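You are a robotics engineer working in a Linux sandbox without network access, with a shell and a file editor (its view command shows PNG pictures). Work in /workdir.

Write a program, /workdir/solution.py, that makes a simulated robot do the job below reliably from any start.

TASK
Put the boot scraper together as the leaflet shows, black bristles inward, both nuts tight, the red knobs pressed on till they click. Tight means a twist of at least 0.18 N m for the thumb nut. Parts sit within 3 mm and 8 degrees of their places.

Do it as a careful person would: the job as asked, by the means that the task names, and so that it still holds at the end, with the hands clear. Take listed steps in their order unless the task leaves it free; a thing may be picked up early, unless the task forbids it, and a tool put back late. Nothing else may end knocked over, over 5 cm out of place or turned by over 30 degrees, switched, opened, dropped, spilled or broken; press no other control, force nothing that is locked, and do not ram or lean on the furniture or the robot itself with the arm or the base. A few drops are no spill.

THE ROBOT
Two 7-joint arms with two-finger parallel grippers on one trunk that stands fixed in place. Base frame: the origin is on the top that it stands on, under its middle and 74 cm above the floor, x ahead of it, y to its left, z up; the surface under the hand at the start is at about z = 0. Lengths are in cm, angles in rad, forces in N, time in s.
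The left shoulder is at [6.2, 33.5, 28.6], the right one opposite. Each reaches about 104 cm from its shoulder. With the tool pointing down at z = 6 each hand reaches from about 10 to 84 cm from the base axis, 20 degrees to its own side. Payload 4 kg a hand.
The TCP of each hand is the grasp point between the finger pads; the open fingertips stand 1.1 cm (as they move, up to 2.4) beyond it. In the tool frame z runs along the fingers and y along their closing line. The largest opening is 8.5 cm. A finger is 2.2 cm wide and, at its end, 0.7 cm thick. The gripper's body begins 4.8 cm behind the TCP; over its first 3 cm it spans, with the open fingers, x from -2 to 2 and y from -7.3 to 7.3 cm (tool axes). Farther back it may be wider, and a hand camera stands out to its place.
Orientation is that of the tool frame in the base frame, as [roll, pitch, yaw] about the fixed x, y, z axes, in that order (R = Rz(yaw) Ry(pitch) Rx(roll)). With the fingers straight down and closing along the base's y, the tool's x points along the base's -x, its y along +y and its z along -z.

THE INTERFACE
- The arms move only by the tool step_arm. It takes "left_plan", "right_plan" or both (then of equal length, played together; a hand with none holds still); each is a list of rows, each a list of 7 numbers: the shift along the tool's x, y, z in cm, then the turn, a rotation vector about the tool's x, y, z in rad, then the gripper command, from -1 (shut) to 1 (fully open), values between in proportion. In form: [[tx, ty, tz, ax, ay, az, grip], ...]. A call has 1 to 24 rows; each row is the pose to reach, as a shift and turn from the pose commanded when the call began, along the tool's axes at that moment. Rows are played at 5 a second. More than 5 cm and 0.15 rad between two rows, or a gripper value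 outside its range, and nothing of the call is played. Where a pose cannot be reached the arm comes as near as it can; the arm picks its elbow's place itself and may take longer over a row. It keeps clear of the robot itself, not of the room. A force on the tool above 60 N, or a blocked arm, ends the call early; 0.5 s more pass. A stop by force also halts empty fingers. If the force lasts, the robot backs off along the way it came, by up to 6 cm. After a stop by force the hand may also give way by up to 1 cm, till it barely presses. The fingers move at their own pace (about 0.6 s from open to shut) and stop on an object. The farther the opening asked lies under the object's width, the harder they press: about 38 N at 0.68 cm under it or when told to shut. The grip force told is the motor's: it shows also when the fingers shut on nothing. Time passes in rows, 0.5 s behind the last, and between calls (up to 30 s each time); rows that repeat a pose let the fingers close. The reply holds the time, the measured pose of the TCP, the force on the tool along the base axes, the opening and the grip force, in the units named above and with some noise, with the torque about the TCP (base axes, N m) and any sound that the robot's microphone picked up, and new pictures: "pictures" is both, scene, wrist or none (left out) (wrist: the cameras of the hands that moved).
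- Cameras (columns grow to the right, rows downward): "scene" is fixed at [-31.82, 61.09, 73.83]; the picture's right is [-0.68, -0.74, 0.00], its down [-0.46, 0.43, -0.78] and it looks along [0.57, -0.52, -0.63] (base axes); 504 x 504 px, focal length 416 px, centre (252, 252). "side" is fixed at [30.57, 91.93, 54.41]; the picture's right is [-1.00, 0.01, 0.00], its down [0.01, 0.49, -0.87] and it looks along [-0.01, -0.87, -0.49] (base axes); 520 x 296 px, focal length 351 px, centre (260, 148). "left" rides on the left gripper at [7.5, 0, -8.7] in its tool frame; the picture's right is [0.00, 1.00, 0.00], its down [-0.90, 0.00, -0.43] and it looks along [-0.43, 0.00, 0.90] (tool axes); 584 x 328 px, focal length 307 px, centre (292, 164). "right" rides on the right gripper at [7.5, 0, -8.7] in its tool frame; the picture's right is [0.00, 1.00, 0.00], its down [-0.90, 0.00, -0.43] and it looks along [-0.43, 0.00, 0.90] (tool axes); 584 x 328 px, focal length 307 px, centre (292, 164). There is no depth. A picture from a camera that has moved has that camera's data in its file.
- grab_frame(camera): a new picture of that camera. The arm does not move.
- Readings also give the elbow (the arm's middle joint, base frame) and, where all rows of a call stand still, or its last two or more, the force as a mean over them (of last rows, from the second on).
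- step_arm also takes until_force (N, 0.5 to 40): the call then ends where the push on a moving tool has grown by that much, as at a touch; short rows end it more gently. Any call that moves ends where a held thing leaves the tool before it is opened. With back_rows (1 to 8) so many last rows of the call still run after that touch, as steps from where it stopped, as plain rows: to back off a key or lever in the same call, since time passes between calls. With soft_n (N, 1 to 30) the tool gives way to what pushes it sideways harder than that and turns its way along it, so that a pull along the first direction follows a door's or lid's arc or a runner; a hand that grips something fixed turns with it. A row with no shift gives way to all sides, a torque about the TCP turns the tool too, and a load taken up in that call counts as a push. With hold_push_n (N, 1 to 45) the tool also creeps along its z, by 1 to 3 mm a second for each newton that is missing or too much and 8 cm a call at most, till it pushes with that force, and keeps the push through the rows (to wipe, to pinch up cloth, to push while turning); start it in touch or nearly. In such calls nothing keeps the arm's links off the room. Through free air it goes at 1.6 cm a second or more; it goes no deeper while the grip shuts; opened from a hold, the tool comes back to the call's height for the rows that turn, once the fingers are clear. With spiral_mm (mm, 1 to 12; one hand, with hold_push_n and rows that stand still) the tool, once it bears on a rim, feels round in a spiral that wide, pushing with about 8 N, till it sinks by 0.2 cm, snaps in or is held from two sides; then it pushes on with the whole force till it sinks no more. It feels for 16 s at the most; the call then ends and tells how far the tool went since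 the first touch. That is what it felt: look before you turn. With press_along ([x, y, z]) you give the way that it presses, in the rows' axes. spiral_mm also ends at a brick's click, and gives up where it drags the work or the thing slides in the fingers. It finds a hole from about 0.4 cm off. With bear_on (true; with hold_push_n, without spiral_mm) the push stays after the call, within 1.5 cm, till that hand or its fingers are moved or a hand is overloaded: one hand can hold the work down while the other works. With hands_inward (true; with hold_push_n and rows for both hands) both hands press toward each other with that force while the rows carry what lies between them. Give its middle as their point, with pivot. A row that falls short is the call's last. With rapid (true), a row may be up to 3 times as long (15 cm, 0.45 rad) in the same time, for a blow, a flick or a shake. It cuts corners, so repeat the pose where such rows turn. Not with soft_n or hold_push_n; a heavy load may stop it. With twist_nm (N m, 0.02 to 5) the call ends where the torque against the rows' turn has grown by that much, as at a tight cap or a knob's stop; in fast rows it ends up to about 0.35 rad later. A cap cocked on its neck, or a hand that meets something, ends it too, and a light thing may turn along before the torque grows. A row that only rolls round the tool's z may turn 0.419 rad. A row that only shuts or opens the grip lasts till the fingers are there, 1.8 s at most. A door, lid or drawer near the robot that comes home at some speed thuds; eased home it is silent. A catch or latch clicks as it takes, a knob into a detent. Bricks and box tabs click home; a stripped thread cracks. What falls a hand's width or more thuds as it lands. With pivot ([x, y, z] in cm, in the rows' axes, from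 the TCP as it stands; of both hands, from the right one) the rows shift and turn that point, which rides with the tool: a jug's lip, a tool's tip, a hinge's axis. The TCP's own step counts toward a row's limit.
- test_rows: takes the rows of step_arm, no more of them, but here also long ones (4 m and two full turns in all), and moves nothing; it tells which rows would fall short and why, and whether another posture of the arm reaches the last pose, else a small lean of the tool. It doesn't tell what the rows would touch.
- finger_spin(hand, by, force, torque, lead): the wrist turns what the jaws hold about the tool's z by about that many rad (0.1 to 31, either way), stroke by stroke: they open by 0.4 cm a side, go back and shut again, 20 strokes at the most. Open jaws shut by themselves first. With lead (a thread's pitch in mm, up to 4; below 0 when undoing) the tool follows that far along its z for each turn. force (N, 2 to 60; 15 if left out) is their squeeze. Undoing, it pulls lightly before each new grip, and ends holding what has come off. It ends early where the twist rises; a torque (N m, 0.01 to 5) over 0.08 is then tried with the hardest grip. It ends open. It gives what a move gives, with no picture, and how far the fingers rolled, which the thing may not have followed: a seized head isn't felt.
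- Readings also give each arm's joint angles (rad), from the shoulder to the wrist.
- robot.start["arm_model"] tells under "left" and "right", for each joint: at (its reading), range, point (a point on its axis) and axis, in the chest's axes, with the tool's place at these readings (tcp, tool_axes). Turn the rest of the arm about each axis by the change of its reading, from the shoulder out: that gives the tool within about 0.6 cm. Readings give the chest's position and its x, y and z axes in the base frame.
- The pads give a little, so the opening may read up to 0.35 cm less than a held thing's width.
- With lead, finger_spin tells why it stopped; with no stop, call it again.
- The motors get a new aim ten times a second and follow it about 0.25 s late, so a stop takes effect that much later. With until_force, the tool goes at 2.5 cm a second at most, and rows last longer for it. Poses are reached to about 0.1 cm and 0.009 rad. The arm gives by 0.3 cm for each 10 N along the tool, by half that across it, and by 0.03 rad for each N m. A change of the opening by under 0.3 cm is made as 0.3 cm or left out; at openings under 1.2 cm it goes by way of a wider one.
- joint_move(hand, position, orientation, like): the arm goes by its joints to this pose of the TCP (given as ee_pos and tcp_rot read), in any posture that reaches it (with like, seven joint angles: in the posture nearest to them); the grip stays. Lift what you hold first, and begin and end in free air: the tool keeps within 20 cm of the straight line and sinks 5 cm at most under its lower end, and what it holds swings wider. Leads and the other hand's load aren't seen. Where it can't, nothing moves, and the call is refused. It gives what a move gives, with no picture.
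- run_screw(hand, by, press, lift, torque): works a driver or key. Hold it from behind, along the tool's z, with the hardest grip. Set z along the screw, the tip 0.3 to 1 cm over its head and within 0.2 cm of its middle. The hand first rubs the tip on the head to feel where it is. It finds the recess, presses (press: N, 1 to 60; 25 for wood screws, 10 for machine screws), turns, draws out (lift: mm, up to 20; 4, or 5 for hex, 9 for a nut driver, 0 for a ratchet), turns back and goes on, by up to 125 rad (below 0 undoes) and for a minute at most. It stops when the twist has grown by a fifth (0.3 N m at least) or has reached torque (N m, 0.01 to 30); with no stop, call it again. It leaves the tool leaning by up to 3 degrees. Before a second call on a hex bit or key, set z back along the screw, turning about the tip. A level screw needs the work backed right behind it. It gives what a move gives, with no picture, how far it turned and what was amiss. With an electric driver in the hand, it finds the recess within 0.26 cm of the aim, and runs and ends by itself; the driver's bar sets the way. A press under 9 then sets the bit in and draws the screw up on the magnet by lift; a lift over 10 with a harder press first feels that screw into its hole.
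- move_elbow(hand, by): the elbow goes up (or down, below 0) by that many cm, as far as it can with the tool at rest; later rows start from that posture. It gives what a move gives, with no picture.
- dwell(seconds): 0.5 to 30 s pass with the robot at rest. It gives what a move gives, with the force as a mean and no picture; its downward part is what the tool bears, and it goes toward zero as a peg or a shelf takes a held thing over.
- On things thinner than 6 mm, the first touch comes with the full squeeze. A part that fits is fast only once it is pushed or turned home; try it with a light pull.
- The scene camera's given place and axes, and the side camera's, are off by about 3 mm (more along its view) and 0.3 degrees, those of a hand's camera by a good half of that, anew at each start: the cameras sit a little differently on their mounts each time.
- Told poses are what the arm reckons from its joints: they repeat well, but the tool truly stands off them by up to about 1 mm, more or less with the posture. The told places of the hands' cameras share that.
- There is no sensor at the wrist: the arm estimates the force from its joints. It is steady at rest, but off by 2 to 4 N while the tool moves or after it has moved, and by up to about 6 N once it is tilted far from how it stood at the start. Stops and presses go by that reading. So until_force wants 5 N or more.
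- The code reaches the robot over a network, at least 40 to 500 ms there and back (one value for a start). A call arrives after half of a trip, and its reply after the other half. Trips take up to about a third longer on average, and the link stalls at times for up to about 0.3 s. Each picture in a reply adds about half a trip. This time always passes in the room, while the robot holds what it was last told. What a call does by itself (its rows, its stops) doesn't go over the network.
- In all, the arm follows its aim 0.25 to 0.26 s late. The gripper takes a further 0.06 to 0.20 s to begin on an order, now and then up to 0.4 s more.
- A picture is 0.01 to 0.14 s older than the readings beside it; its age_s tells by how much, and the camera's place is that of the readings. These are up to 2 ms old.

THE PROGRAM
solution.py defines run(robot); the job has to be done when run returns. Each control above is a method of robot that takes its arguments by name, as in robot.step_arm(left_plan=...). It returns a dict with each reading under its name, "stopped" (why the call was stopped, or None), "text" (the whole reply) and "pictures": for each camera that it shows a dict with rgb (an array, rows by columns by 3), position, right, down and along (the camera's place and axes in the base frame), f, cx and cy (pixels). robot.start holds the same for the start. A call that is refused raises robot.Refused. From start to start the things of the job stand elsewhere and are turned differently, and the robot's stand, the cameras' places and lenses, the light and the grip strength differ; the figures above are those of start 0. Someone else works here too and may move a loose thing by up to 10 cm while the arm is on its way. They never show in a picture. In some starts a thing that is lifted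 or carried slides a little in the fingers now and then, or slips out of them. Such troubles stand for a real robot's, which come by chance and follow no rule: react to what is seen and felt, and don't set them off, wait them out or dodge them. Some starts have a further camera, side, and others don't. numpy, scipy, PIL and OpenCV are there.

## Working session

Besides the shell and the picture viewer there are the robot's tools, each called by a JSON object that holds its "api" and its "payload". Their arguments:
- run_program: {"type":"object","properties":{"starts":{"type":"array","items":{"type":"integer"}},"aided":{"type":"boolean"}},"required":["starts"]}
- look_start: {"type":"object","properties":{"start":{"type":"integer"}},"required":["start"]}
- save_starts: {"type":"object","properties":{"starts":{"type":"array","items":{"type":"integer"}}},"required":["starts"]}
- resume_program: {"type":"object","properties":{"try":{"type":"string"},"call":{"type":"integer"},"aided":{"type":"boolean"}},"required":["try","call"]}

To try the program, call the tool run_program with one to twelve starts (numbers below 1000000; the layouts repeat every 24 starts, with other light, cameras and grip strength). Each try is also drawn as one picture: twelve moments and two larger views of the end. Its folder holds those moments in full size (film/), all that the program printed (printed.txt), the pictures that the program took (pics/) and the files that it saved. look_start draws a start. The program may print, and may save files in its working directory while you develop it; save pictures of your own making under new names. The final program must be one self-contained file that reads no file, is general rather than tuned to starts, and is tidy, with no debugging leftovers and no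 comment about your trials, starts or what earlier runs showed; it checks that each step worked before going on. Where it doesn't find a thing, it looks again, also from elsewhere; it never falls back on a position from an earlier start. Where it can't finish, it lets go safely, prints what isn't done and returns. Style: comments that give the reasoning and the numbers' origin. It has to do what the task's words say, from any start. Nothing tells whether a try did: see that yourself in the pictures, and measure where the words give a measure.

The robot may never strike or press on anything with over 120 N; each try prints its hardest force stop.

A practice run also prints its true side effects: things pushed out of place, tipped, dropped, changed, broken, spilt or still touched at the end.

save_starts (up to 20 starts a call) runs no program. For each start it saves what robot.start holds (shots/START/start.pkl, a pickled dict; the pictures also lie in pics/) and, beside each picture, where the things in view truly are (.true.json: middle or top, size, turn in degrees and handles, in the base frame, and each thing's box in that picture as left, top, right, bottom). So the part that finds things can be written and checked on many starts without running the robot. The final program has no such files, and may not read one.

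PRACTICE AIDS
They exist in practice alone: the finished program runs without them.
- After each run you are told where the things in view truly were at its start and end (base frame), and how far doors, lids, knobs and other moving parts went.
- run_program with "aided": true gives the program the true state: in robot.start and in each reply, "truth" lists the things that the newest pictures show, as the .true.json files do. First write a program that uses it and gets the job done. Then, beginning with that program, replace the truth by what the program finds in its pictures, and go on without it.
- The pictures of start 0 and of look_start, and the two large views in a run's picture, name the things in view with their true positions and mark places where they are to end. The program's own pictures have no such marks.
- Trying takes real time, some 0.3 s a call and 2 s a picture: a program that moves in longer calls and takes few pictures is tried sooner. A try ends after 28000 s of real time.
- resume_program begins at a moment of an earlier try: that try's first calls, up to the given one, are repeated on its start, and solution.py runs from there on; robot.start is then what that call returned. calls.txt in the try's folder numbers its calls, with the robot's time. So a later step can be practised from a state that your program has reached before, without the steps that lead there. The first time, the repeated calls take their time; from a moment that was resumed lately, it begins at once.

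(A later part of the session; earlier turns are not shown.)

```bash
cd /workdir && wc -l dev/src/*.py && cat dev/src/90_job.py
```

```text
    23 dev/src/00_head.py
    98 dev/src/10_poses.py
   167 dev/src/20_shapes.py
   111 dev/src/30_models.py
   381 dev/src/40_arms.py
   302 dev/src/50_vision.py
   182 dev/src/60_parts.py
   350 dev/src/70_scene.py
   298 dev/src/80_planning.py
   361 dev/src/90_job.py
  2273 total


# ---------------------------------------------------------------- the job

TOUCH = 8.0      # the force reading drifts by up to 6 N, so less would stop the arm in free air
TWIST = 0.3      # N m; the 0.18 that is asked, and 0.12 for the noise of the torque reading
STROKE = 0.6     # the fingers clear the bar's tabs within this angle of its length, either way
NUT_WIDTH = 2.6  # across the flats of its twelve-sided head
NUT_LOOSE = NUT_WIDTH + 0.6  # the opening at which the fingers go round it freely
KNOB_TOP = 2.09


class Job:
    """The moves that make up the work, and their order."""

    def __init__(self, scene):
        self.scene, self.body = scene, scene.body

    @contextlib.contextmanager
    def following(self, way):
        """Goes to the start of a way. One that comes to grief isn't planned again."""
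        try:
            self.scene.go(way.arm, way.posture)
            if not way.arm.can_slide(way.tool, *way.exit):
                raise NoWay("the %s arm can't reach there" % way.arm.side)
            yield way.arm
        except Setback:
            self.scene.failures.append((way.arm.side, way.tool))
            raise

    # ---- taking and holding

    def last_look(self, arm, part):
        """Checks from above a part that all is still in place, and returns the small
        motion that takes the part from where it was thought to be to where it shows."""
        kind, before, view = part.kind, part.pose, self.scene.view(arm)
        sights = self.scene.sights([view], part.middle, part)
        if sights and self.scene.refresh([view], part):
            prior = belief(before, (0.12, 0.12, 0.05), (0.02, 0.02, 0.03))
            part.pose = kind.outline.fit(before, sights, (0.4, 0.25, 0.15), prior)
            if kind.shows(part.pose, sights):
                return shift(*part.middle - kind.middle(before)) if kind.is_round else part.pose @ inverse(before)
        raise Setback('something has been moved')

    def take(self, part, grasp, way):
        """Picks a part up."""
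        kind = part.kind
        way.arm.open_to(way.opening)
        with self.following(way) as arm:
            seen = self.last_look(arm, part)
            start, tool, *exit_poses = (seen @ pose for pose in (way.start, way.tool, *way.exit))
            if arm.slide(tool @ shift(0, 0, -2.5), until_force=12) or arm.slide(tool, 0.6, until_force=12):
                arm.slide(start)
                raise Setback('the fingers met something on their way to a ' + kind.name)
            arm.open_to(0)
            if not -0.45 < arm.gap - grasp.width < 0.35 or arm.gap < 0.1:
                arm.open_to(way.opening)
                arm.slide(start)
                raise Setback("the fingers didn't shut on the " + kind.name)
            arm.part, arm.width = part, arm.gap
            arm.hold = arm.first_hold = grasp.squared(kind, inverse(part.pose) @ arm.tool)
            if any(arm.slide(pose, 0.8, until_force=15) for pose in exit_poses):
                arm.slide(tool, 0.8, until_force=TOUCH)
                arm.let_go(way.opening)
                arm.slide(start, 1.0, until_force=20)
                raise Setback('a %s is caught' % kind.name)
        self.scene.look_in_hand(arm)

    def put_down(self, arm):
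        """Lays the held part on a free spot, as near to upright as can be. If it has slid
        so that the fingers would reach the board first, it is let go that much higher."""
        part, planner = arm.part, Planner(self.scene, arm.part)
        drops = (0, 0.3, 1.0, 2.5, 5.0)
        plan = cheapest([(25 * drop, arm, arm.hold, arm.width, drop) for drop in drops], planner.to_board)[1]
        if plan is None:
            raise NoWay('no room to put a %s down' % part.kind.name)
        way, settled = plan
        with self.following(way):
            if not arm.slide(raised(way.tool, 1.0), 1.0, until_force=TOUCH):
                arm.slide(raised(way.tool, -0.25), 0.2, until_force=5)
            arm.let_go(way.opening)
            part.pose = settled
            arm.slide(arm.tool @ shift(0, 0, -5), 0.6, until_force=20)

    def shove(self, part):
        """Pushes a part into the open; tells whether there was a way to."""
        plan = Planner(self.scene, part).shove()
        if plan is None:
            return False
        way, pose = plan
        way.arm.open_to(0)
        with self.following(way) as arm:
            if not self.scene.refresh([self.scene.view(arm)]):
                raise Setback('something has been moved')
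            if arm.slide(way.tool, 0.8, until_force=12):
                arm.slide(way.start)
                raise Setback('the fingers met something beside a ' + part.kind.name)
            pushed, lifted = way.exit
            is_stuck = arm.slide(pushed, 0.5, until_force=12)
            arm.slide(shift(*(lifted - pushed)[:3, 3]) @ arm.tool, 1.0, until_force=15)
            if is_stuck:
                raise Setback("a %s won't slide" % part.kind.name)
        part.pose = pose
        return True

    # ---- fitting

    def tuck_in(self, arm, goal):
        """Leads a sole brush in between the ledges, which leave it 1.2 mm at each end.

        If its far end caught on a ledge, it would just pivot between the pads, unfelt. So the
        near end dips in first, well short of its ledge, and is drawn up to it.
        """
        place, sign = goal @ inverse(arm.hold), np.sign(arm.hold[0, 3])
        end = shift(sign * SOLE_END, 0, 0)
        for back, height, pitch in ((-0.3, 1.3, 4), (-0.3, 0.6, 4), (0.12, 0.6, 4), (0.12, 0.6, 0)):
            pose = shift(sign * back, 0, height) @ end @ turn(Y, sign * pitch * DEG) @ inverse(end)
            arm.slide(place @ pose @ arm.hold, 0.35, until_force=TOUCH)

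    def insert(self, way, seat):
        """Lowers the held part onto its seat, and tells whether it went all the way."""
        arm, part = way.arm, way.arm.part
        # Twice, the second time from just over the guide, one picture shows both part and scraper.
        for height in (0.7, 0.3):
            view = self.scene.look_in_hand(arm)
            target = part.kind.nearest_twin(self.scene.base_in([view], part) @ seat.pose, part.pose)
            goal = raised(target @ arm.hold, seat.proud)
            change = twist_between(way.tool, goal, goal[:3, 3])
            if length(change[:3]) > 0.7 or length(change[3:]) > 6 * DEG:
                return False  # it has slid in the fingers, so the room for them must be checked anew
            arm.slide(raised(goal, seat.entry - seat.proud + height), until_force=12)
        if part.kind is SOLE:
            self.tuck_in(arm, goal)

        def height_left():
            return (arm.tool - goal)[2, 3]

        # The lowest thing that a part could stand on instead is a rib, 0.65 cm over its seat.
        for _ in range(3):
            down = (-arm.tool[2, :3]).tolist()
            arm.slide(raised(arm.tool, -0.3 - height_left()), 0.35, until_force=TOUCH)
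            arm.stay(5, hold_push_n=10, press_along=down)
            if height_left() > 0.4:
                arm.stay(3, hold_push_n=12, press_along=down, spiral_mm=3)
            if height_left() <= 0.4:
                return True
        return False

    def fit(self, arm, seat):
        """Carries the held part to its seat and leaves it there."""
        part, clicks = arm.part, self.body.clicks
        for _ in range(3):
            way = Planner(self.scene, part).to_seat(arm, arm.hold, arm.width, seat)[1]
            if way is None:
                break
            with self.following(way):
                if self.insert(way, seat):
                    arm.let_go(way.opening)
                    arm.slide(raised(arm.tool, 6), 1.0, until_force=20)
                    if not self.scene.confirm(part, seat, seat.proud, [self.scene.view(arm)]):
                        raise Setback("a %s doesn't sit in its place" % part.kind.name)
                    part.seat, part.is_home = seat, part.kind is KNOB and self.body.clicks > clicks
                    return
                arm.slide(raised(arm.tool, (way.start - arm.tool)[2, 3]), 1.0, until_force=25)
                self.scene.look_in_hand(arm)
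        raise Setback("a %s won't go onto its seat" % part.kind.name)

    def way_over(self, part, tips, width, spins=None):
        """The Way down to a seated part, till the fingertips are so high over its seat."""
        hold, planner = Grasp(Y, -Z, tips * Z, width).pose, Planner(self.scene, part)
        way = cheapest([(arm.reluctance(part.middle), arm) for arm in self.body.arms],
                       lambda arm: planner.to_seat(arm, hold, width, part.seat, spins))[1]
        if way is None:
            self.scene.forget_failures()
            raise NoWay('no hand reaches the ' + part.kind.name)
        return way

    def aimed(self, way):
        """The working pose of a way on the scraper, set right by a picture from its start."""
        return self.scene.base_in([self.scene.view(way.arm)]) @ inverse(self.scene.base) @ way.tool

    def measured_stroke(self, arm, tool):
        """A stroke in eight steps, after which the fingers open; returns the twist that the nut bore.

        Round a tight nut the pads slip, at about 0.01 N m for each newton of grip. That is twice what
        is asked, and spares the thread. They bite only while they climb toward a corner of its head,
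        so the three highest readings count. The reading with open fingers is their zero.
        """
        twists = []
        for angle in np.linspace(-STROKE, STROKE, 9)[1:]:
            arm.roll_to(tool @ turn(Z, angle))
            twists.append(arm.twist)
        arm.open_to(NUT_LOOSE)
        return np.mean(sorted(twists)[-3:]) - arm.twist

    def screw_down(self, arm, tool):
        """Turns a nut till it is tight, which takes some six turns or 33 strokes; tells whether it is.

        The stud stands too near the middle brush for the fingers to go round, hence the short
        strokes. Noise may stop one too: after two stops in a row, two measured strokes must agree.
        """
        obstacles, stiff = self.scene.obstacles(arm), 0
        arm.open_to(NUT_LOOSE)
        for count in range(50):
            if count % 10 == 1:  # small errors add up
                arm.slide(tool)
            arm.roll_to(tool @ turn(Z, -STROKE))
            arm.open_to(0)
            if abs(arm.gap - NUT_WIDTH) > 0.4 or not arm.has_elbow_room(obstacles):
                break
            if stiff < 2:
                # The first stroke presses a little, so that the thread takes.
                options = {'twist_nm': TWIST} if count else {'hold_push_n': 6}
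                is_stiff = arm.roll_to(tool @ turn(Z, STROKE), **options)
                arm.open_to(NUT_LOOSE)
            else:
                is_stiff = self.measured_stroke(arm, tool) >= TWIST
            stiff = stiff + 1 if is_stiff else 0
            if stiff == 4 or not arm.has_elbow_room(obstacles):
                break
        return stiff == 4

    def tighten(self, part):
        """Screws a nut tight, and sees that it is down on its bar and hasn't jammed above it."""
        way = self.way_over(part, 0.75, NUT_WIDTH, turn(Z, circle(2)))
        way.arm.open_to(way.opening)
        with self.following(way) as arm:
            tool = self.aimed(way)
            is_tight = not arm.slide(tool, 0.6, until_force=12) and self.screw_down(arm, tool)
            arm.open_to(NUT_LOOSE)
            arm.roll_to(tool)
            arm.slide(raised(tool, 6), 1.0, until_force=20)
            part.is_home = is_tight and self.scene.confirm(part, part.seat, 0, [self.scene.view(arm)])
            if not part.is_home:
                raise Setback("a nut doesn't get tight")

    def press(self, part):
        """Presses a knob on with the shut fingertips, harder and harder till it clicks."""
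        way, clicks = self.way_over(part, KNOB_TOP + 0.8, 0), self.body.clicks
        way.arm.open_to(0)
        with self.following(way) as arm:
            tool = self.aimed(way)
            arm.slide(raised(tool, -1.2), 0.35, until_force=TOUCH)
            for force in (20, 30, 38, 45):
                if self.body.clicks == clicks:
                    arm.stay(8, hold_push_n=force)
            # A push fit may need all of 45 N, and the reading may be 4 N high. The arm gives
            # 0.3 cm per 10 N, so this adds 9 N and stays under the 60 N at which it stops.
            if self.body.clicks == clicks:
                arm.play([[0, 0, 0.27, 0, 0, 0, -1]] * 5)
            arm.slide(raised(tool, 6))
            part.is_home = self.body.clicks > clicks
            if not part.is_home:
                raise Setback("a knob doesn't click")

    # ---- the order of work

    def move(self, part, seat=None):
        """Takes a part to a seat, or else to a free spot; tells whether it could be grasped for that."""
        plan = Planner(self.scene, part).pick(seat)
        if plan is None:
            return False
        grasp, way = plan
        self.take(part, grasp, way)
        if seat:
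            self.fit(way.arm, seat)
        else:
            self.put_down(way.arm)
        return True

    def bring(self, seat):
        """One move toward filling a seat: a part goes onto it, or is laid down better, or gets room."""
        scene = self.scene
        # Whatever lies loose on the scraper is in the way, so it goes first. Then the easiest part.
        parts = [part for part in scene.loose(*KINDS) if scene.is_on_plate(part)]
        parts += sorted((part for part in scene.loose(seat.kind) if part not in parts),
                        key=lambda part: (scene.failures_near(part), -abs(part.pose[2, 2])))
        for part in parts:
            scene.examine(part)
            if scene.adopt(part) or (part.kind is seat.kind and self.move(part, seat)) or self.move(part):
                return
        for part in parts:
            if self.shove(part):
                return
            for other in scene.neighbours(part):
                scene.examine(other)
                if self.move(other) or self.shove(other):
                    return
        scene.forget_failures()
        raise Setback('no %s can be %s' % (seat.kind.name, 'grasped' if scene.loose(seat.kind) else 'found'))

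    def steps_left(self):
        """What is still to do, in the leaflet's order: its name, its seat and the move toward it."""
        steps = []
        for seat in SEATS:
            part = self.scene.part_on(seat)
            if part is None:
                steps.append(('put on a ' + seat.kind.name, seat, functools.partial(self.bring, seat)))
            elif seat.kind is NUT and not part.is_home:
                steps.append(('tighten a thumb nut', seat, functools.partial(self.tighten, part)))
            elif seat.kind is KNOB and not part.is_home:
                steps.append(('press a red knob home', seat, functools.partial(self.press, part)))
        return steps

    def free_hands(self):
        """Puts down what a hand still holds. With no spot in reach, it is lowered onto what lies beneath."""
        for arm in self.body.arms:
            if not arm.part and arm.gap > arm.opening + 1:  # still shut on a seated part
                arm.open_to(arm.gap + 0.6)
            for _ in range(3):
                with contextlib.suppress(Setback):
                    if arm.part:
                        self.put_down(arm)
            with contextlib.suppress(Slipped):
                if arm.part:
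                    tool = arm.tool
                    arm.slide(raised(tool, -tool[2, 3]), 0.5, until_force=TOUCH)
                    arm.let_go(arm.width + 1)
                    arm.slide(tool, 1.0, until_force=20)

    def take_stock(self, kind):
        """Finds everything anew. Parts of the kind at hand are not yet held down, so they are checked too."""
        self.scene.survey()
        for part in [part for part in self.scene.parts if part.seat and part.kind is kind and not part.is_home]:
            heights = (part.seat.proud, part.seat.proud / 2, 0) if kind is NUT else (0,)
            if not any(self.scene.confirm(part, part.seat, height, []) for height in heights):
                part.seat = None
                self.scene.survey()

    def work(self):
        """Works through the steps. It gives up after 25 moves in a row that complete none."""
        is_known, in_vain = False, 0
        while (steps := self.steps_left()) and in_vain < 25:
            _, seat, step = steps[0]
            try:
                if is_known:
                    step()
                else:
                    self.take_stock(seat.kind)
                    is_known = True
            except Setback as setback:
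                print('Setback: %s.' % setback)
                is_known &= isinstance(setback, NoWay) and not any(arm.part for arm in self.body.arms)
                self.free_hands()
            in_vain = in_vain + 1 if self.steps_left()[:1] and self.steps_left()[0][:2] == steps[0][:2] else 0


def run(robot):
    try:
        job = Job(Scene(Body(robot)))
    except Setback as setback:
        print('Nothing is done: %s.' % setback)
        return
    job.work()
    for arm in job.body.arms:
        try:
            job.scene.park(arm)
        except Setback as setback:
            print("The %s arm isn't parked: %s." % (arm.side, setback))
    left = [name for name, _, _ in job.steps_left()]
    print('Not done: %s.' % ', '.join(left) if left else 'The boot scraper is put together.')
```

```bash
cd /workdir && cat dev/src/70_scene.py && cat dev/mkres.py dev/log.py dev/lib.py
```

```text
# ------------------------------------------------------------------ scene

# Where parts are looked for, as x, y and z spans in the board's frame.
NEAR_BOARD = (-26, 23), (-51, 44), (1, 9)
ALL_ROUND = (-36, 30), (-60, 56), (1, 9)
ON_SCRAPER = (-14, 14), (-19, 19), (9, 18)
BASE_OUTLINE, BOARD_OUTLINE = Outline(BASE, 0.6), Outline(BOARD, 0.8)


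def upright_belief(pose, sideways, height):
    """The prior for the board or the scraper's base, which stand flat on the table."""
    return belief(pose, (sideways, sideways, height), (0.003, 0.003, sideways / 15))


def green_plate(sights, middle, reach):
    """Roughly where in a square the base's plate lies: a green rectangle with a 4 cm border that isn't green."""
    grid = np.moveaxis(np.mgrid[-reach:reach, -reach:reach, 0:1], 0, -1)[:, :, 0] + middle + PLATE_TOP * Z
    green = 0
    for sight in sights:
        pixels, depth = sight.view.project(grid)
        odds = np.minimum(sight.view.odds(GREEN, OTHER, pixels), sight.view.odds(GREEN, ROBOT, pixels))
        green += np.clip(odds, -1, 1) * sight.unhidden(pixels, depth)
    cells, results = np.moveaxis(np.mgrid[-23:24, -23:24], 0, -1), []
    for heading in circle(72)[:36]:
        out = (np.abs(cells @ turn(Z, heading)[:2, :2]) - (PLATE_X, PLATE_Y)).max(-1)
        merit = mean_over(green, np.select([out < 0, out < 4], [1.0, -0.5]))
        x, y, _ = grid.reshape(-1, 3)[merit.argmax()]
        results.append((merit.max(), shift(x, y, 0) @ turn(Z, heading)))
    return max(results, key=lambda result: result[0])[1]


def find_board(views):
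    """The board's frame from these views, or None. At first the base stands in its middle."""
    sights = [Sight(view) for view in views]
    base = green_plate(sights, 50 * X, 70)  # all that the arms reach
    base = Outline(BASE + BOARD[:1], 1.5).fit(base, sights, (3, 2, 1.5, 1, 0.7), upright_belief(base, 4, 0.05))
    odds = np.concatenate([sight.odds(GREEN, sight.cover(BASE[:1].at(base))[0]) for sight in sights])
    if len(odds) < 300 or odds.mean() < 0:
        return None

    def leaflet_shows(pose):
        """The base looks the same both ways round. The leaflet is bright and full of
        print, and neither it nor the wall can be where the robot is."""
        if STATION.at(pose).clearance((MAST + COLUMNS).poses[:, :3, 3]) < 2:
            return -np.inf
        face, total = pose @ LEAFLET.poses[0], 0
        for sight in sights:
            grey = sight.view.tone.mean(-1)
            detail = cv2.GaussianBlur(np.abs(grey - cv2.GaussianBlur(grey, (0, 0), 2)), (0, 0), 1)
            paper = (detail > 0.25) & (cv2.dilate(grey, np.ones((5, 5))) > np.percentile(grey, 75))
            pixels, depth = sight.view.project(apply(face, np.mgrid[-13:14, -19:20, 1.5:2].reshape(3, -1).T))
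            shows = sight.unhidden(pixels, depth) & ((sight.view.eye - face[:3, 3]) @ face[:3, 2] > 0)
            total += np.sum((sight.view.read(paper, pixels) - 0.35) * shows)
        return total

    return levelled(max(base, base @ HALF_Z, key=leaflet_shows))


class Part:
    def __init__(self, kind, pose):
        self.kind, self.pose = kind, pose
        self.seat = None      # once the part is on one
        self.is_home = False  # a nut once it is tight, a knob once it has clicked
        self.is_lost = False  # once it has slipped from the fingers

    @property
    def shape(self):
        return self.kind.shape.at(self.pose)

    @property
    def middle(self):
        return self.kind.middle(self.pose)


class Scene:
    """Where everything is, and the looking that keeps this true."""

    def __init__(self, body):
        self.body, self.parts = body, []
        self.failures = []  # the arm's side and the tool's pose of each way that has gone wrong
        self.phantoms = []  # parts that were seen from afar, but didn't show from close by
        for arm in body.arms:
            arm.mount = camera_mount(body.robot.start['pictures'][arm.side])
        self.board = self.base = self.first_sight_of_board()
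        for arm in body.arms:
            arm.rest = self.rest_posture(arm)

    def first_sight_of_board(self):
        """From the fixed cameras; if the arms hide it, they rise and the hands' cameras help."""
        pictures = dict(self.body.robot.start['pictures'])
        for _ in range(3):
            around = MAST + COLUMNS + union(arm.shape() for arm in self.body.arms) + box(TABLE, 70, 60, (-4, 0))
            board = find_board([View(picture, around) for picture in pictures.values()])
            if board is not None:
                return board
            for arm in self.body.arms:
                arm.slide(shift(-5, 0, 10) @ arm.tool)
            pictures = {name: self.body.robot.grab_frame(camera=name)['pictures'][name] for name in pictures}
        raise Setback("the scraper's base wasn't found")

    def rest_posture(self, arm):
        """The hand hangs 40 cm over the table, as far to its own side as the wall allows."""
        for bearing in np.arange(60, -61, -10) * DEG * np.sign(SHOULDERS[arm.side][1]):
            tool = shift(*SHOULDERS[arm.side][:2], 40) @ turn(Z, bearing) @ shift(32, 0, 0) @ turn(X, np.pi)
            options, costs = postures(arm.side, tool[None])
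            posture = options[0, costs[0].argmin()]
            if arm.clearance(posture[None], self.fixtures()) >= 3:
                return posture
        return arm.posture

    def fixtures(self):
        return (TABLE_TOP + BOARD + STATION).at(self.board) + MAST + COLUMNS

    def things(self, but=None):
        return BASE.at(self.base) + union(part.shape for part in self.parts if part is not but and not part.is_lost)

    def supports(self, but=None):
        return (TABLE_TOP + BOARD).at(self.board) + self.things(but)

    def obstacles(self, arm, but=None):
        """All that this arm must keep clear of, with the other arm at rest."""
        return self.fixtures() + self.things(but) + arm.other.shape(arm.other.rest)

    def loose(self, *kinds):
        return [part for part in self.parts if part.kind in kinds and part.seat is None]

    def part_on(self, seat):
        return next((part for part in self.parts if part.seat is seat), None)

    def is_on_plate(self, part):
        return np.all(np.abs(apply(inverse(self.base), part.middle)[:2]) < (PLATE_X, PLATE_Y))

    def neighbours(self, part):
        """The loose parts that are near enough to keep fingers from this one."""
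        cloud = apply(part.pose, part.kind.points)
        return [other for other in self.loose(*KINDS)
                if other is not part and other.shape.clearance(cloud, enough=5) < 4]

    def failures_near(self, part):
        return sum(length(tool[:3, 3] - part.middle) < part.kind.outline.radius + 3 for _, tool in self.failures)

    def forget_failures(self):
        """With nothing else left to try, what has gone wrong gets another chance."""
        self.failures, self.phantoms = [], []

    def missing(self, kind):
        return kind.count - sum(part.kind is kind for part in self.parts)

    def park(self, arm):
        if not arm.is_resting:
            arm.travel(arm.rest, self.fixtures() + self.things() + arm.other.shape())

    def go(self, arm, posture):
        self.park(arm.other)
        arm.travel(posture, self.obstacles(arm, arm.part))

    def view(self, arm):
        """A new picture from this hand."""
        picture = self.body.robot.grab_frame(camera=arm.side)['pictures'][arm.side]
        return View(picture, self.fixtures() + arm.shape() + arm.other.shape(), arm.mount)

    def look_at(self, target, distance, slant, earlier=(), but=None):
        """Takes a picture of a place, from about this slant and away from the earlier eyes."""
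        outward = np.array([Z] + [apply(turn(Z, bearing) @ turn(Y, tilt * DEG), Z)
                                  for tilt in (15, 30, 45) for bearing in circle(12)])
        # The target is put 6 degrees above the picture's middle, well clear of the fingers.
        cameras = np.array([frame(-out, X, target + distance * out) @ turn(Z, circle(12)) for out in outward])
        tools = cameras.reshape(-1, 4, 4) @ turn(X, -6 * DEG) @ inverse(CAMERA)
        around = np.r_[[target], target + 1.5 * apply(turn(Z, circle(6)), X)]
        blockers = self.fixtures() + self.things(but)
        hidden = [np.mean(blockers.cast(eye, around - eye)[0] < 0.9) for eye in target + distance * outward]
        wish = 4 * np.abs(angle_between(outward, Z) - slant) + 15 * np.array(hidden)
        for view in earlier:
            wish += 12 * np.maximum(0.75 - angle_between(outward, view.eye - target), 0)
        wish = np.repeat(wish, 12) + 6 * np.maximum(angle_between(tools[:, :3, 2], -Z) - 0.5, 0)
        choices = []
        for arm in self.body.arms:
            options, costs = postures(arm.side, tools)
            costs = costs + effort(arm.posture, options) + wish[:, None] + arm.reluctance(target)
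            choices += [(c.min(), arm, q[c.argmin()]) for q, c in zip(options, costs) if np.isfinite(c.min())]
        obstacles = {arm: self.obstacles(arm) for arm in self.body.arms}
        clear = ((arm, posture) for _, arm, posture in sorted(choices, key=lambda choice: choice[0])
                 if arm.clearance(posture[None], obstacles[arm]) >= 2.5)
        for arm, posture in itertools.islice(clear, 6):
            try:
                self.go(arm, posture)
                return self.view(arm)
            except NoWay:
                continue
        raise NoWay('no place to look from')

    def sights(self, views, place, but=None):
        """The views that show a place, with all that is known in them but one part."""
        others = self.things(but)
        return [Sight(view, others) for view in views if view.faces(place)]

    def base_in(self, views, but=None):
        """The scraper's frame as these views show it. From close by, this makes up for the arm's
        own error in that posture, which is up to a millimetre."""
        others = self.things(but)[len(BASE):] + (but.shape if but else Shape())
        prior = belief(self.base, (0.12, 0.12, 0.05), (0.002, 0.002, 0.004))
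        sights = [Sight(view, others) for view in views]
        base = BASE_OUTLINE.fit(self.base, sights, (0.4, 0.25, 0.15), prior)
        if BASE_OUTLINE.share(base, sights) < 0.3:
            raise Setback("the scraper isn't where it was")
        return base

    def find_base(self, views):
        """Finds the scraper's base anew. If it has been moved, the parts on it have gone along."""
        seated = self.things()[len(BASE):].at(inverse(self.base))

        def fitted(pose):
            for reaches in ((1.5, 1.2, 0.8), (0.8, 0.5, 0.3, 0.2)):
                sights = [Sight(view, seated.at(pose)) for view in views]
                pose = BASE_OUTLINE.fit(pose, sights, reaches, upright_belief(pose, 2, 0.05))
            return BASE_OUTLINE.share(pose, sights), levelled(pose)

        share, base = fitted(self.base)
        if share < 0.57:
            plate = green_plate([Sight(view, seated.at(self.base)) for view in views], self.base[:3, 3], 28)
            plate = plate if plate[:3, 0] @ self.base[:3, 0] > 0 else plate @ HALF_Z
            guesses = [pose @ turn(Z, angle * DEG) for pose in (base, plate) for angle in (0, -3, 3, -6, 6)]
            share, base = max([(share, base), *map(fitted, guesses)], key=lambda result: result[0])
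        for part in self.parts:
            part.pose = base @ inverse(self.base) @ part.pose
        self.base = base

    def survey(self):
        """Finds all loose parts anew: along the board first, then round it till none is missing."""
        rounds = [[(-4, y, 0.1) for y in (36, 18, 0, -20, -40)],
                  [(-20, -44, 0.4), (8, -30, 0.5), (-20, -20, 0.4)],
                  [(-20, 10, 0.4), (8, 24, 0.5), (-18, 36, 0.4)],
                  [(0, 0, 0.6), (-8, -30, 0.7), (-8, 28, 0.7)]]
        views = []
        for places in rounds:
            for x, y, slant in places:
                with contextlib.suppress(NoWay):
                    views.append(self.look_at(apply(self.board, (x, y, 2)), 42, slant))
            self.parts = [part for part in self.parts if part.seat is not None]
            self.find_base(views)
            self.board = levelled(BOARD_OUTLINE.fit(self.board, [Sight(view, self.things()) for view in views],
                                                    (0.8, 0.5, 0.3, 0.2), upright_belief(self.board, 1, 0.05)))
            for block in [NEAR_BOARD] if places is rounds[0] else [ALL_ROUND, ON_SCRAPER]:
                self.find_parts(views, block)
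            if not any(self.missing(kind) for kind in KINDS):
                return

    def search(self, kind, views, block, ruled_out, but=None):
        """The pose and lead of the likeliest part of a kind in a block of space, or None.
        Seeds that came to nothing are noted."""
        heights, xs, ys = np.mgrid[slice(*block[2], 1.5), slice(*block[0], GRID_STEP), slice(*block[1], GRID_STEP)]
        grid, others = apply(self.board, np.stack([xs, ys, heights], -1)), self.things(but)
        sights = [Sight(view, others) for view in views]
        for seed in itertools.islice(kind.seeds(sights, self.board, grid), 10):
            showing = [sight for sight in sights if sight.view.faces(seed[:3, 3])]
            if showing and not any(np.allclose(seed, other) for other in ruled_out):
                pose, lead = kind.identify(seed, showing, self.supports(but))
                # A true pose sinks into other things with one face at most, and only by its error.
                gaps = (self.fixtures() + others).distances(apply(pose, kind.points)).min(0)
                if gaps.min() > -0.9 and np.mean(gaps < -0.2) < 0.3 and kind.shows(pose, showing):
                    if not any(old.kind is kind and kind.apart(pose, old.pose)[0] < 3 for old in self.phantoms):
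                        return pose, lead
                ruled_out.append(seed)
        return None

    def find_parts(self, views, block):
        """Adds the missing parts that these views show."""
        for kind in KINDS:
            ruled_out = []
            while self.missing(kind) and (found := self.search(kind, views, block, ruled_out)):
                self.parts.append(Part(kind, found[0]))

    def refresh(self, views, but=None):
        """Fits the loose parts again in these views, and tells whether all are still there."""
        for part in self.parts:
            sights = self.sights(views, part.middle, part) if part.seat is None and part is not but else []
            if any(part.kind.is_gone(part.pose, sight) for sight in sights):
                return False
            if sights:
                prior = belief(part.pose, (0.2, 0.2, 0.03), (0.01, 0.01, 0.04))
                pose = part.kind.outline.fit(part.pose, sights, (0.4, 0.25), prior)
                if part.kind.shows(pose, sights):
                    part.pose = pose
        return True

    def examine(self, part):
        """Looks at a part closely, from two or more sides, till it is clear how it lies."""
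        kind, views, found = part.kind, [], None
        x, y, z = apply(inverse(self.board), part.middle)
        reach = kind.outline.radius + 4
        block = (x - reach, x + reach), (y - reach, y + reach), (max(1, z - 6), max(9, z + 4))
        while len(views) < 5 and not (found and found[1] > 15):
            views.append(self.look_at(part.middle, 21 if kind.is_round else 25, 0.5, views, part))
            if len(views) > 1:
                found = self.search(kind, views, block, [], part)
                part.pose = found[0] if found else part.pose
                if any(kind.is_gone(part.pose, sight) for sight in self.sights(views, part.middle, part)):
                    raise Setback("a %s isn't where it was" % kind.name)
        if not found:
            self.phantoms.append(part)
            raise Setback("a %s doesn't show from close by" % kind.name)
        if not self.refresh(views, part):
            raise Setback('something has been moved')

    def look_in_hand(self, arm):
        """Takes a picture and finds the held part between the fingers, where it may have slid."""
        part, kind, view = arm.part, arm.part.kind, self.view(arm)
        sight, axes, pads = Sight(view, self.things(part)), arm.tool[:3, :3], apply(arm.tool, 1.5 * Z)
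        expected = arm.tool @ inverse(arm.first_hold)
        steady = kind.outline.fit(expected, [sight], (0.3, 0.2, 0.15),
                                  belief(expected, (0.08, 0.03, 0.05), (0.01, 0.015, 0.01), axes))
        slid = []
        for x, z, pitch in itertools.product((-0.7, 0, 0.7), (0, 0.7), (-0.25, 0, 0.25)):
            pose = twisted(expected, np.r_[axes @ (x, 0, z), axes[:, 1] * pitch], pads)
            slid.append(kind.outline.fit(pose, [sight], (0.7, 0.45, 0.3, 0.2, 0.15),
                                         belief(pose, (1, 0.05, 1), (0.02, 0.3, 0.03), axes)))
        # One picture says little about depth, so a slide has to explain it clearly better.
        best = max(slid, key=lambda pose: kind.evidence(pose, sight))
        has_slid = kind.evidence(best, sight) > 1.1 * kind.evidence(steady, sight) + 15
        part.pose = kind.nearest_twin(best if has_slid else steady, expected)
        arm.hold = inverse(part.pose) @ arm.tool
        if has_slid:
            arm.first_hold = arm.hold
            distance, angle = kind.apart(part.pose, expected)
            if distance > 1.0 or angle > 10 * DEG:  # too far to be measured well; it is better taken anew
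                raise Setback('a %s has slid in the fingers' % kind.name)
        return view

    def confirm(self, part, seat, height, views):
        """Whether a part sits so high over its seat, seen from two sides, or from more in doubt."""
        kind, nominal = part.kind, raised(seat.pose, height)
        part.pose = kind.nearest_twin(self.base @ nominal, part.pose)
        while len(views) < 4:
            views = views + [self.look_at(part.middle, 22, 0.7, views, part)]
            sights = self.sights(views, part.middle, part)
            if len(sights) > 1:
                expected = kind.nearest_twin(self.base_in(views, part) @ nominal, part.pose)
                seen = kind.refit(expected, sights)[1]
                if kind.is_at(seen, expected) and kind.shows(seen, sights):
                    return True
        return False

    def adopt(self, part):
        """Takes note of a loose part that lies on a free seat as it should; tells whether it does."""
        for seat in SEATS:
            if seat.kind is part.kind and not self.part_on(seat) and any(
                    part.kind.is_at(part.pose, raised(self.base @ seat.pose, height)) for height in (0, seat.proud)):
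                part.seat = seat
        return part.seat is not None
"""mkres.py RUN VIEW: writes tmp/x_res.py, which starts the job from the state logged with that view"""
import sys; sys.path.insert(0,'/workdir/dev')
from lib import *
run,n=sys.argv[1],int(sys.argv[2]); P=load(pk(run,n)); M={}
for f in sorted(glob.glob('/workdir/runs/%s/[0-9]*.pkl'%run)):
    Q=load(f); M[Q['side']]=Q['mount'].tolist()
    if len(M)==2: break
L=lambda a:None if a is None else np.asarray(a).tolist()
S=dict(B=L(P['B']),board=L(P['board']),M=M,parts=[(a,L(p),s,h) for a,p,s,h in P['parts']],hold=L(P['hold']),first=L(P['first']),side=P['side'])
open('/workdir/tmp/x_res.py','w').write('''
_ST=%r
def _init(self,body):
    self.body,self.parts,self.failures,self.phantoms=body,[],[],[]
    self.base,self.board=np.array(_ST['B']),np.array(_ST['board']); _S['body']=body
    for arm in body.arms: arm.mount=np.array(_ST['M'][arm.side]); arm.rest=self.rest_posture(arm); arm.opening=arm.gap
    for name,pose,seat,held in _ST['parts']:
        p=Part([k for k in KINDS if k.name==name][0],np.array(pose)); self.parts.append(p)
        if seat is not None: p.seat=SEATS[seat]; p.is_home=p.kind in (NUT,KNOB)
        if held:
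            arm=[a for a in body.arms if a.side==_ST['side']][0]; arm.part=p; arm.hold=np.array(_ST['hold']); arm.first_hold=np.array(_ST['first']); arm.width=arm.gap; arm.opening=0
            try: self.look_in_hand(arm)
            except Setback as e: print(e)
            Job(self).free_hands()
Scene.__init__=_init
'''%S)


# ======== development logging ========
import pickle as _pk, time as _tm, traceback as _tb, os as _os
from PIL import Image as _Im
np.set_printoptions(precision=2,suppress=True,linewidth=200)
_L=open('log.txt','w'); _S={'n':0,'tag':'','body':None,'truth':[],'t0':_tm.time()}
_TK={'sole brush':(0,0,2.2),'clamp bar':(0,.45,1.5),'side brush':(0,1.3,0),'thumb nut':(0,0,.8),'red knob':(0,0,1.05)}
def log(*a):
    t=_S['body'].reply['time'] if _S['body'] else 0
    print('%6.1f'%t,*a,file=_L,flush=True)
def _cmp(kind,pose):
    T=[t for t in _S['truth'] if t['name']==kind.name]
    if not T: return ''
    c=apply(pose,_TK[kind.name]); t=min(T,key=lambda t:length(c-t['centre']))
    return 'err %s tilt %.0f/%d'%(c-t['centre'],angle_between(pose[:3,2],Z)/DEG,t['tilt'])
_call=Body.call
def _c(self,name,**k):
    _S['body']=self
    try: r=_call(self,name,**k)
    except NoWay as e:
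        log('   REFUSED',name,str(e)[:200]); raise
    side=k.get('hand') or ('left' if 'left_plan' in k else 'right'); arm=[a for a in self.arms if a.side==side][0]
    extra=[l for l in r['text'].split('\n') if not l.startswith(('left_','right_','chest','time')) and 'joints allow' not in l and l.strip()]
    opts={a:b for a,b in k.items() if a in('until_force','hold_push_n','spiral_mm','twist_nm')}
    if name=='joint_move': opts={'dq':round(float(np.abs(np.array(k['like'])-arm.posture).max()),2)}
    log('     ',name[:5],side[0],len(k.get(side+'_plan',[])),opts,arm.tool[:3,3],'F',np.array(r[side+'_ft_force']),'Mz',r[side+'_moment'][2],'gap %.2f'%arm.gap,'el',forward(arm.side,arm.posture)[0].round(),' | '.join(e[:170] for e in extra))
    return r
Body.call=_c
_cs=Arm.can_slide
def _can(self,*g):
    r=_cs(self,*g)
    if not r: log('   TEST',self.body.robot.test_rows(**{self.side+'_plan':self.rows(g)})['text'][:400])
    return r
Arm.can_slide=_can
def _view(self,arm):
    r=self.body.robot.grab_frame(camera=arm.side); P=r['pictures'][arm.side]; _S['truth']=r.get('truth') or []
    _S['n']+=1; name='%03d_%s'%(_S['n'],_S['tag'])
    _pk.dump({**P,'side':arm.side,'truth':r.get('truth'),'B':self.base,'board':self.board,'mount':arm.mount,'hold':arm.hold if arm.part else None,'first':arm.first_hold,
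              'parts':[(p.kind.name,p.pose,SEATS.index(p.seat) if p.seat else None,p is arm.part) for p in self.parts],
              'read':{k:v for k,v in self.body.reply.items() if k not in('pictures','truth','arm_model')}},open(name+'.pkl','wb'))
    log('    view',name)
    return View(P,self.fixtures()+arm.shape()+arm.other.shape(),arm.mount)
Scene.view=_view
def _wrap(cls,name,before=None,after=None):
    f=getattr(cls,name)
    def g(self,*a,**k):
        old=_S['tag']; _S['tag']=name; t0=_tm.process_time()
        if before: log(name,before(self,*a))
        try:
            r=f(self,*a,**k)
            if after: log('  ',name,'->',after(self,r,*a),'cpu %.1f'%(_tm.process_time()-t0))
            return r
        except Setback as e:
            log('  ',name,'SETBACK',e); raise
        finally: _S['tag']=old
    setattr(cls,name,g)
def _pb(sc,p): return '%s at %s tilt %.0f'%(p.kind.name,apply(inverse(sc.base),p.middle).round(1),angle_between(p.pose[:3,2],Z)/DEG)
_wrap(Scene,'survey',lambda s:'',lambda s,r:'base %s missing %s'%(s.base[:3,3],[s.missing(k) for k in KINDS]))
_wrap(Scene,'examine',lambda s,p:_pb(s,p),lambda s,r,p:_pb(s,p)+' '+_cmp(p.kind,p.pose))
_wrap(Scene,'base_in',None,lambda s,r,*a:'%s'%(twist_between(s.base,r,s.base[:3,3])*[1,1,1,57,57,57]))
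_wrap(Job,'take',lambda s,p,g,w:'%s %s slant %.0f open +%.1f hold %s'%(p.kind.name,w.arm.side,slant(w.tool)/DEG,w.opening-g.width,g.pose[:3,3]))
_lih=Scene.look_in_hand
def _l(self,arm):
    old=arm.part.pose; tag=_S['tag']; _S['tag']='hand'
    try: v=_lih(self,arm)
    finally: _S['tag']=tag
    t=twist_between(old,arm.part.pose,arm.part.kind.middle(old)); R=arm.tool[:3,:3]
    log('   in hand moved',t[:3]@R,t[3:]@R/DEG,_cmp(arm.part.kind,arm.part.pose)); return v
Scene.look_in_hand=_l
_wrap(Job,'put_down',lambda s,a:'',lambda s,r,a:'')
_wrap(Job,'insert',lambda s,w,seat:'seat %d %s slant %.0f open +%.1f'%(SEATS.index(seat),w.arm.side,slant(w.tool)/DEG,w.opening-w.arm.width),lambda s,r,w,seat:'%s off %s'%(r,(w.arm.tool-w.tool)[:3,3]))
_wrap(Scene,'confirm',None,lambda s,r,p,*a:'%s %s %s'%(r,p.kind.name,_cmp(p.kind,p.pose)))
_wrap(Scene,'adopt'); _wrap(Job,'tuck_in',lambda s,*a:''); _wrap(Job,'fit'); _wrap(Job,'take_stock')
_wrap(Job,'tighten',lambda s,p:'',lambda s,r,p:''); _wrap(Job,'press',lambda s,p:'',lambda s,r,p:'')
_wrap(Job,'measured_stroke',None,lambda s,r,*a:'%.2f'%r); _wrap(Job,'shove',lambda s,p:_pb(s.scene,p),lambda s,r,p:r); _wrap(Job,'move',None,None)
_print=print
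def print(*a,**k):
    if 'file' not in k:
        log('PRINT',*a); _S['setbacks']=_S.get('setbacks',0)+1
    _print(*a,**k)
    if 'file' not in k and _S['setbacks']==25: raise RuntimeError('too many setbacks')
_run=run
def run(robot):
    try: _run(robot)
    except Exception: log(_tb.format_exc()); print(_tb.format_exc()[-1500:])
    print('sim %.0f real %.0f'%(_S['body'].reply['time'],_tm.time()-_S['t0']))
import glob,pickle,json,sys,types,numpy as np
from PIL import Image,ImageDraw
np.set_printoptions(precision=3,suppress=True,linewidth=200)
for _f in sorted(glob.glob('/workdir/dev/src/*.py')): exec(compile(open(_f).read(),_f,'exec'))
def start(s): return pickle.load(open(f'/workdir/shots/{s}/start.pkl','rb'))
def truths(s):
    T={}
    for f in sorted(glob.glob(f'/workdir/shots/{s}/pics/*.true.json')):
        for t in json.load(open(f))['things']: T[(t['name'],tuple(t['centre']))]=t
    return list(T.values())
def true_base(T):
    l=[t for t in T if 'leaflet' in t['name']][0]
    R=turn(Z,(l['yaw']+90)*DEG); c=np.array(l['centre'])-27.3*R[:3,0]
    return shift(c[0],c[1],0)@R
TK={'sole brush':(SOLE_SHAPE,90,(0,0,2.2)),'clamp bar':(BAR_SHAPE,0,(0,.45,1.5)),'side brush':(SIDE_SHAPE,-90,(0,1.3,0)),'thumb nut':(NUT_SHAPE,0,(0,0,.8)),'red knob':(KNOB_SHAPE,0,(0,0,1.05))}
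def true_pose(t):
    _,a,c=TK[t['name']]
    return shift(*t['centre'])@turn(Z,(t['yaw']+a)*DEG)@shift(*-np.array(c))
def tool_pose(d,h):
    T=shift(*d[h+'_ee_pos']); T[:3,:3]=Rotation.from_euler('xyz',d[h+'_tcp_rot']).as_matrix(); return T
def stack(ims,out,cols=1):
    rows=[ims[i:i+cols] for i in range(0,len(ims),cols)]
    W=max(sum(i.width for i in r) for r in rows); H=sum(max(i.height for i in r) for r in rows)
    M=Image.new('RGB',(W,H)); y=0
    for r in rows:
        x=0
        for i in r: M.paste(i,(x,y)); x+=i.width
        y+=max(i.height for i in r)
    M.save(out)
def outline(P,shape,s=2,crop=None):
    """picture with the shape's solid boundaries drawn"""
    H,W=P['rgb'].shape[:2]; crop=crop or (0,0,W,H)
    u,v=np.meshgrid((np.arange(int(crop[0]*s),int(crop[2]*s))+.5)/s,(np.arange(int(crop[1]*s),int(crop[3]*s))+.5)/s)
    rays=(np.array(P['along'])+((u-P['cx'])/P['f'])[...,None]*np.array(P['right'])+((v-P['cy'])/P['f'])[...,None]*np.array(P['down'])).reshape(-1,3)
    best=np.full(len(rays),np.inf); idx=np.full(len(rays),-1)
    for k in range(len(shape)):
        e=shape[k:k+1].spans(np.array(P['position'],float),rays)[0][0]; e[e<0]=np.inf; m=e<best; best[m]=e[m]; idx[m]=k
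    idx=idx.reshape(u.shape); e=np.zeros(u.shape,bool); e[1:]|=idx[1:]!=idx[:-1]; e[:,1:]|=idx[:,1:]!=idx[:,:-1]
    im=np.array(Image.fromarray(P['rgb']).crop(crop).resize(u.shape[::-1],Image.BICUBIC)); im[e]=(0,255,255)
    return Image.fromarray(im)
def load(f):
    P=pickle.load(open(f,'rb')); P['name']=f.split('runs/')[-1][:-4]; return P
def static(P,B=None):
    B=P['B'] if B is None else B
    return (TABLE_TOP+BOARD+STATION).at(B)+MAST+COLUMNS
def own(P): return fingers(min(8.5,P['read'][P['side']+'_finger_gap'])).at(tool_pose(P['read'],P['side']))
def show_fit(P,view,items,s=3,pad=14,crop=None):
    """items: (outline,pose,sight)"""
    I=Image.fromarray(P['rgb']).resize((584*s,328*s),Image.BICUBIC); d=ImageDraw.Draw(I); U=[]
    for o,pose,sight in items:
        pts,g,off,dis,sz,sc=o.measure(pose,sight,0.3); uv=view.project(pts)[0]; U.append(uv)
        for p,k,e in zip(uv*s,dis,np.abs(off)/sc): d.ellipse([p[0]-1,p[1]-1,p[0]+1,p[1]+1],fill=(0,255,255) if k>.3 and e<2 else (255,0,255))
    if crop is None:
        u=np.concatenate(U) if U else np.zeros((0,2))
        crop=(*np.clip(u.min(0)-pad,0,[584,328]),*np.clip(u.max(0)+pad,0,[584,328])) if len(u) else (0,0,20,20)
    I=I.crop(tuple(int(c*s) for c in crop)); ImageDraw.Draw(I).text((1,1),P.get('name','')[9:],fill=(255,255,0)); return I
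KN={k.name:k for k in KINDS}
class _R: pass
def replay(f,B=None):
    """scene, arm and view of a logged picture"""
    P=load(f); r=_R(); r.start=P['read']; body=Body(r); sc=Scene.__new__(Scene); sc.body=body; sc.base=P['B'] if B is None else B; sc.board=P.get('board',sc.base); sc.parts=[]; sc.failures=[]; sc.phantoms=[]
    arm=[a for a in body.arms if a.side==P['side']][0]; arm.mount=P['mount']
    for name,pose,seat,held in P['parts']:
        p=Part(KN[name],pose); p.seat=None if seat is None else SEATS[seat]; sc.parts.append(p)
        if held: arm.part=p; arm.hold=P['hold']; arm.width=arm.gap
    return P,sc,arm,View(P,sc.fixtures()+arm.shape()+arm.other.shape(),arm.mount)
def pk(run,n): return glob.glob('/workdir/runs/%s/%03d_*.pkl'%(run,n))[0]
```

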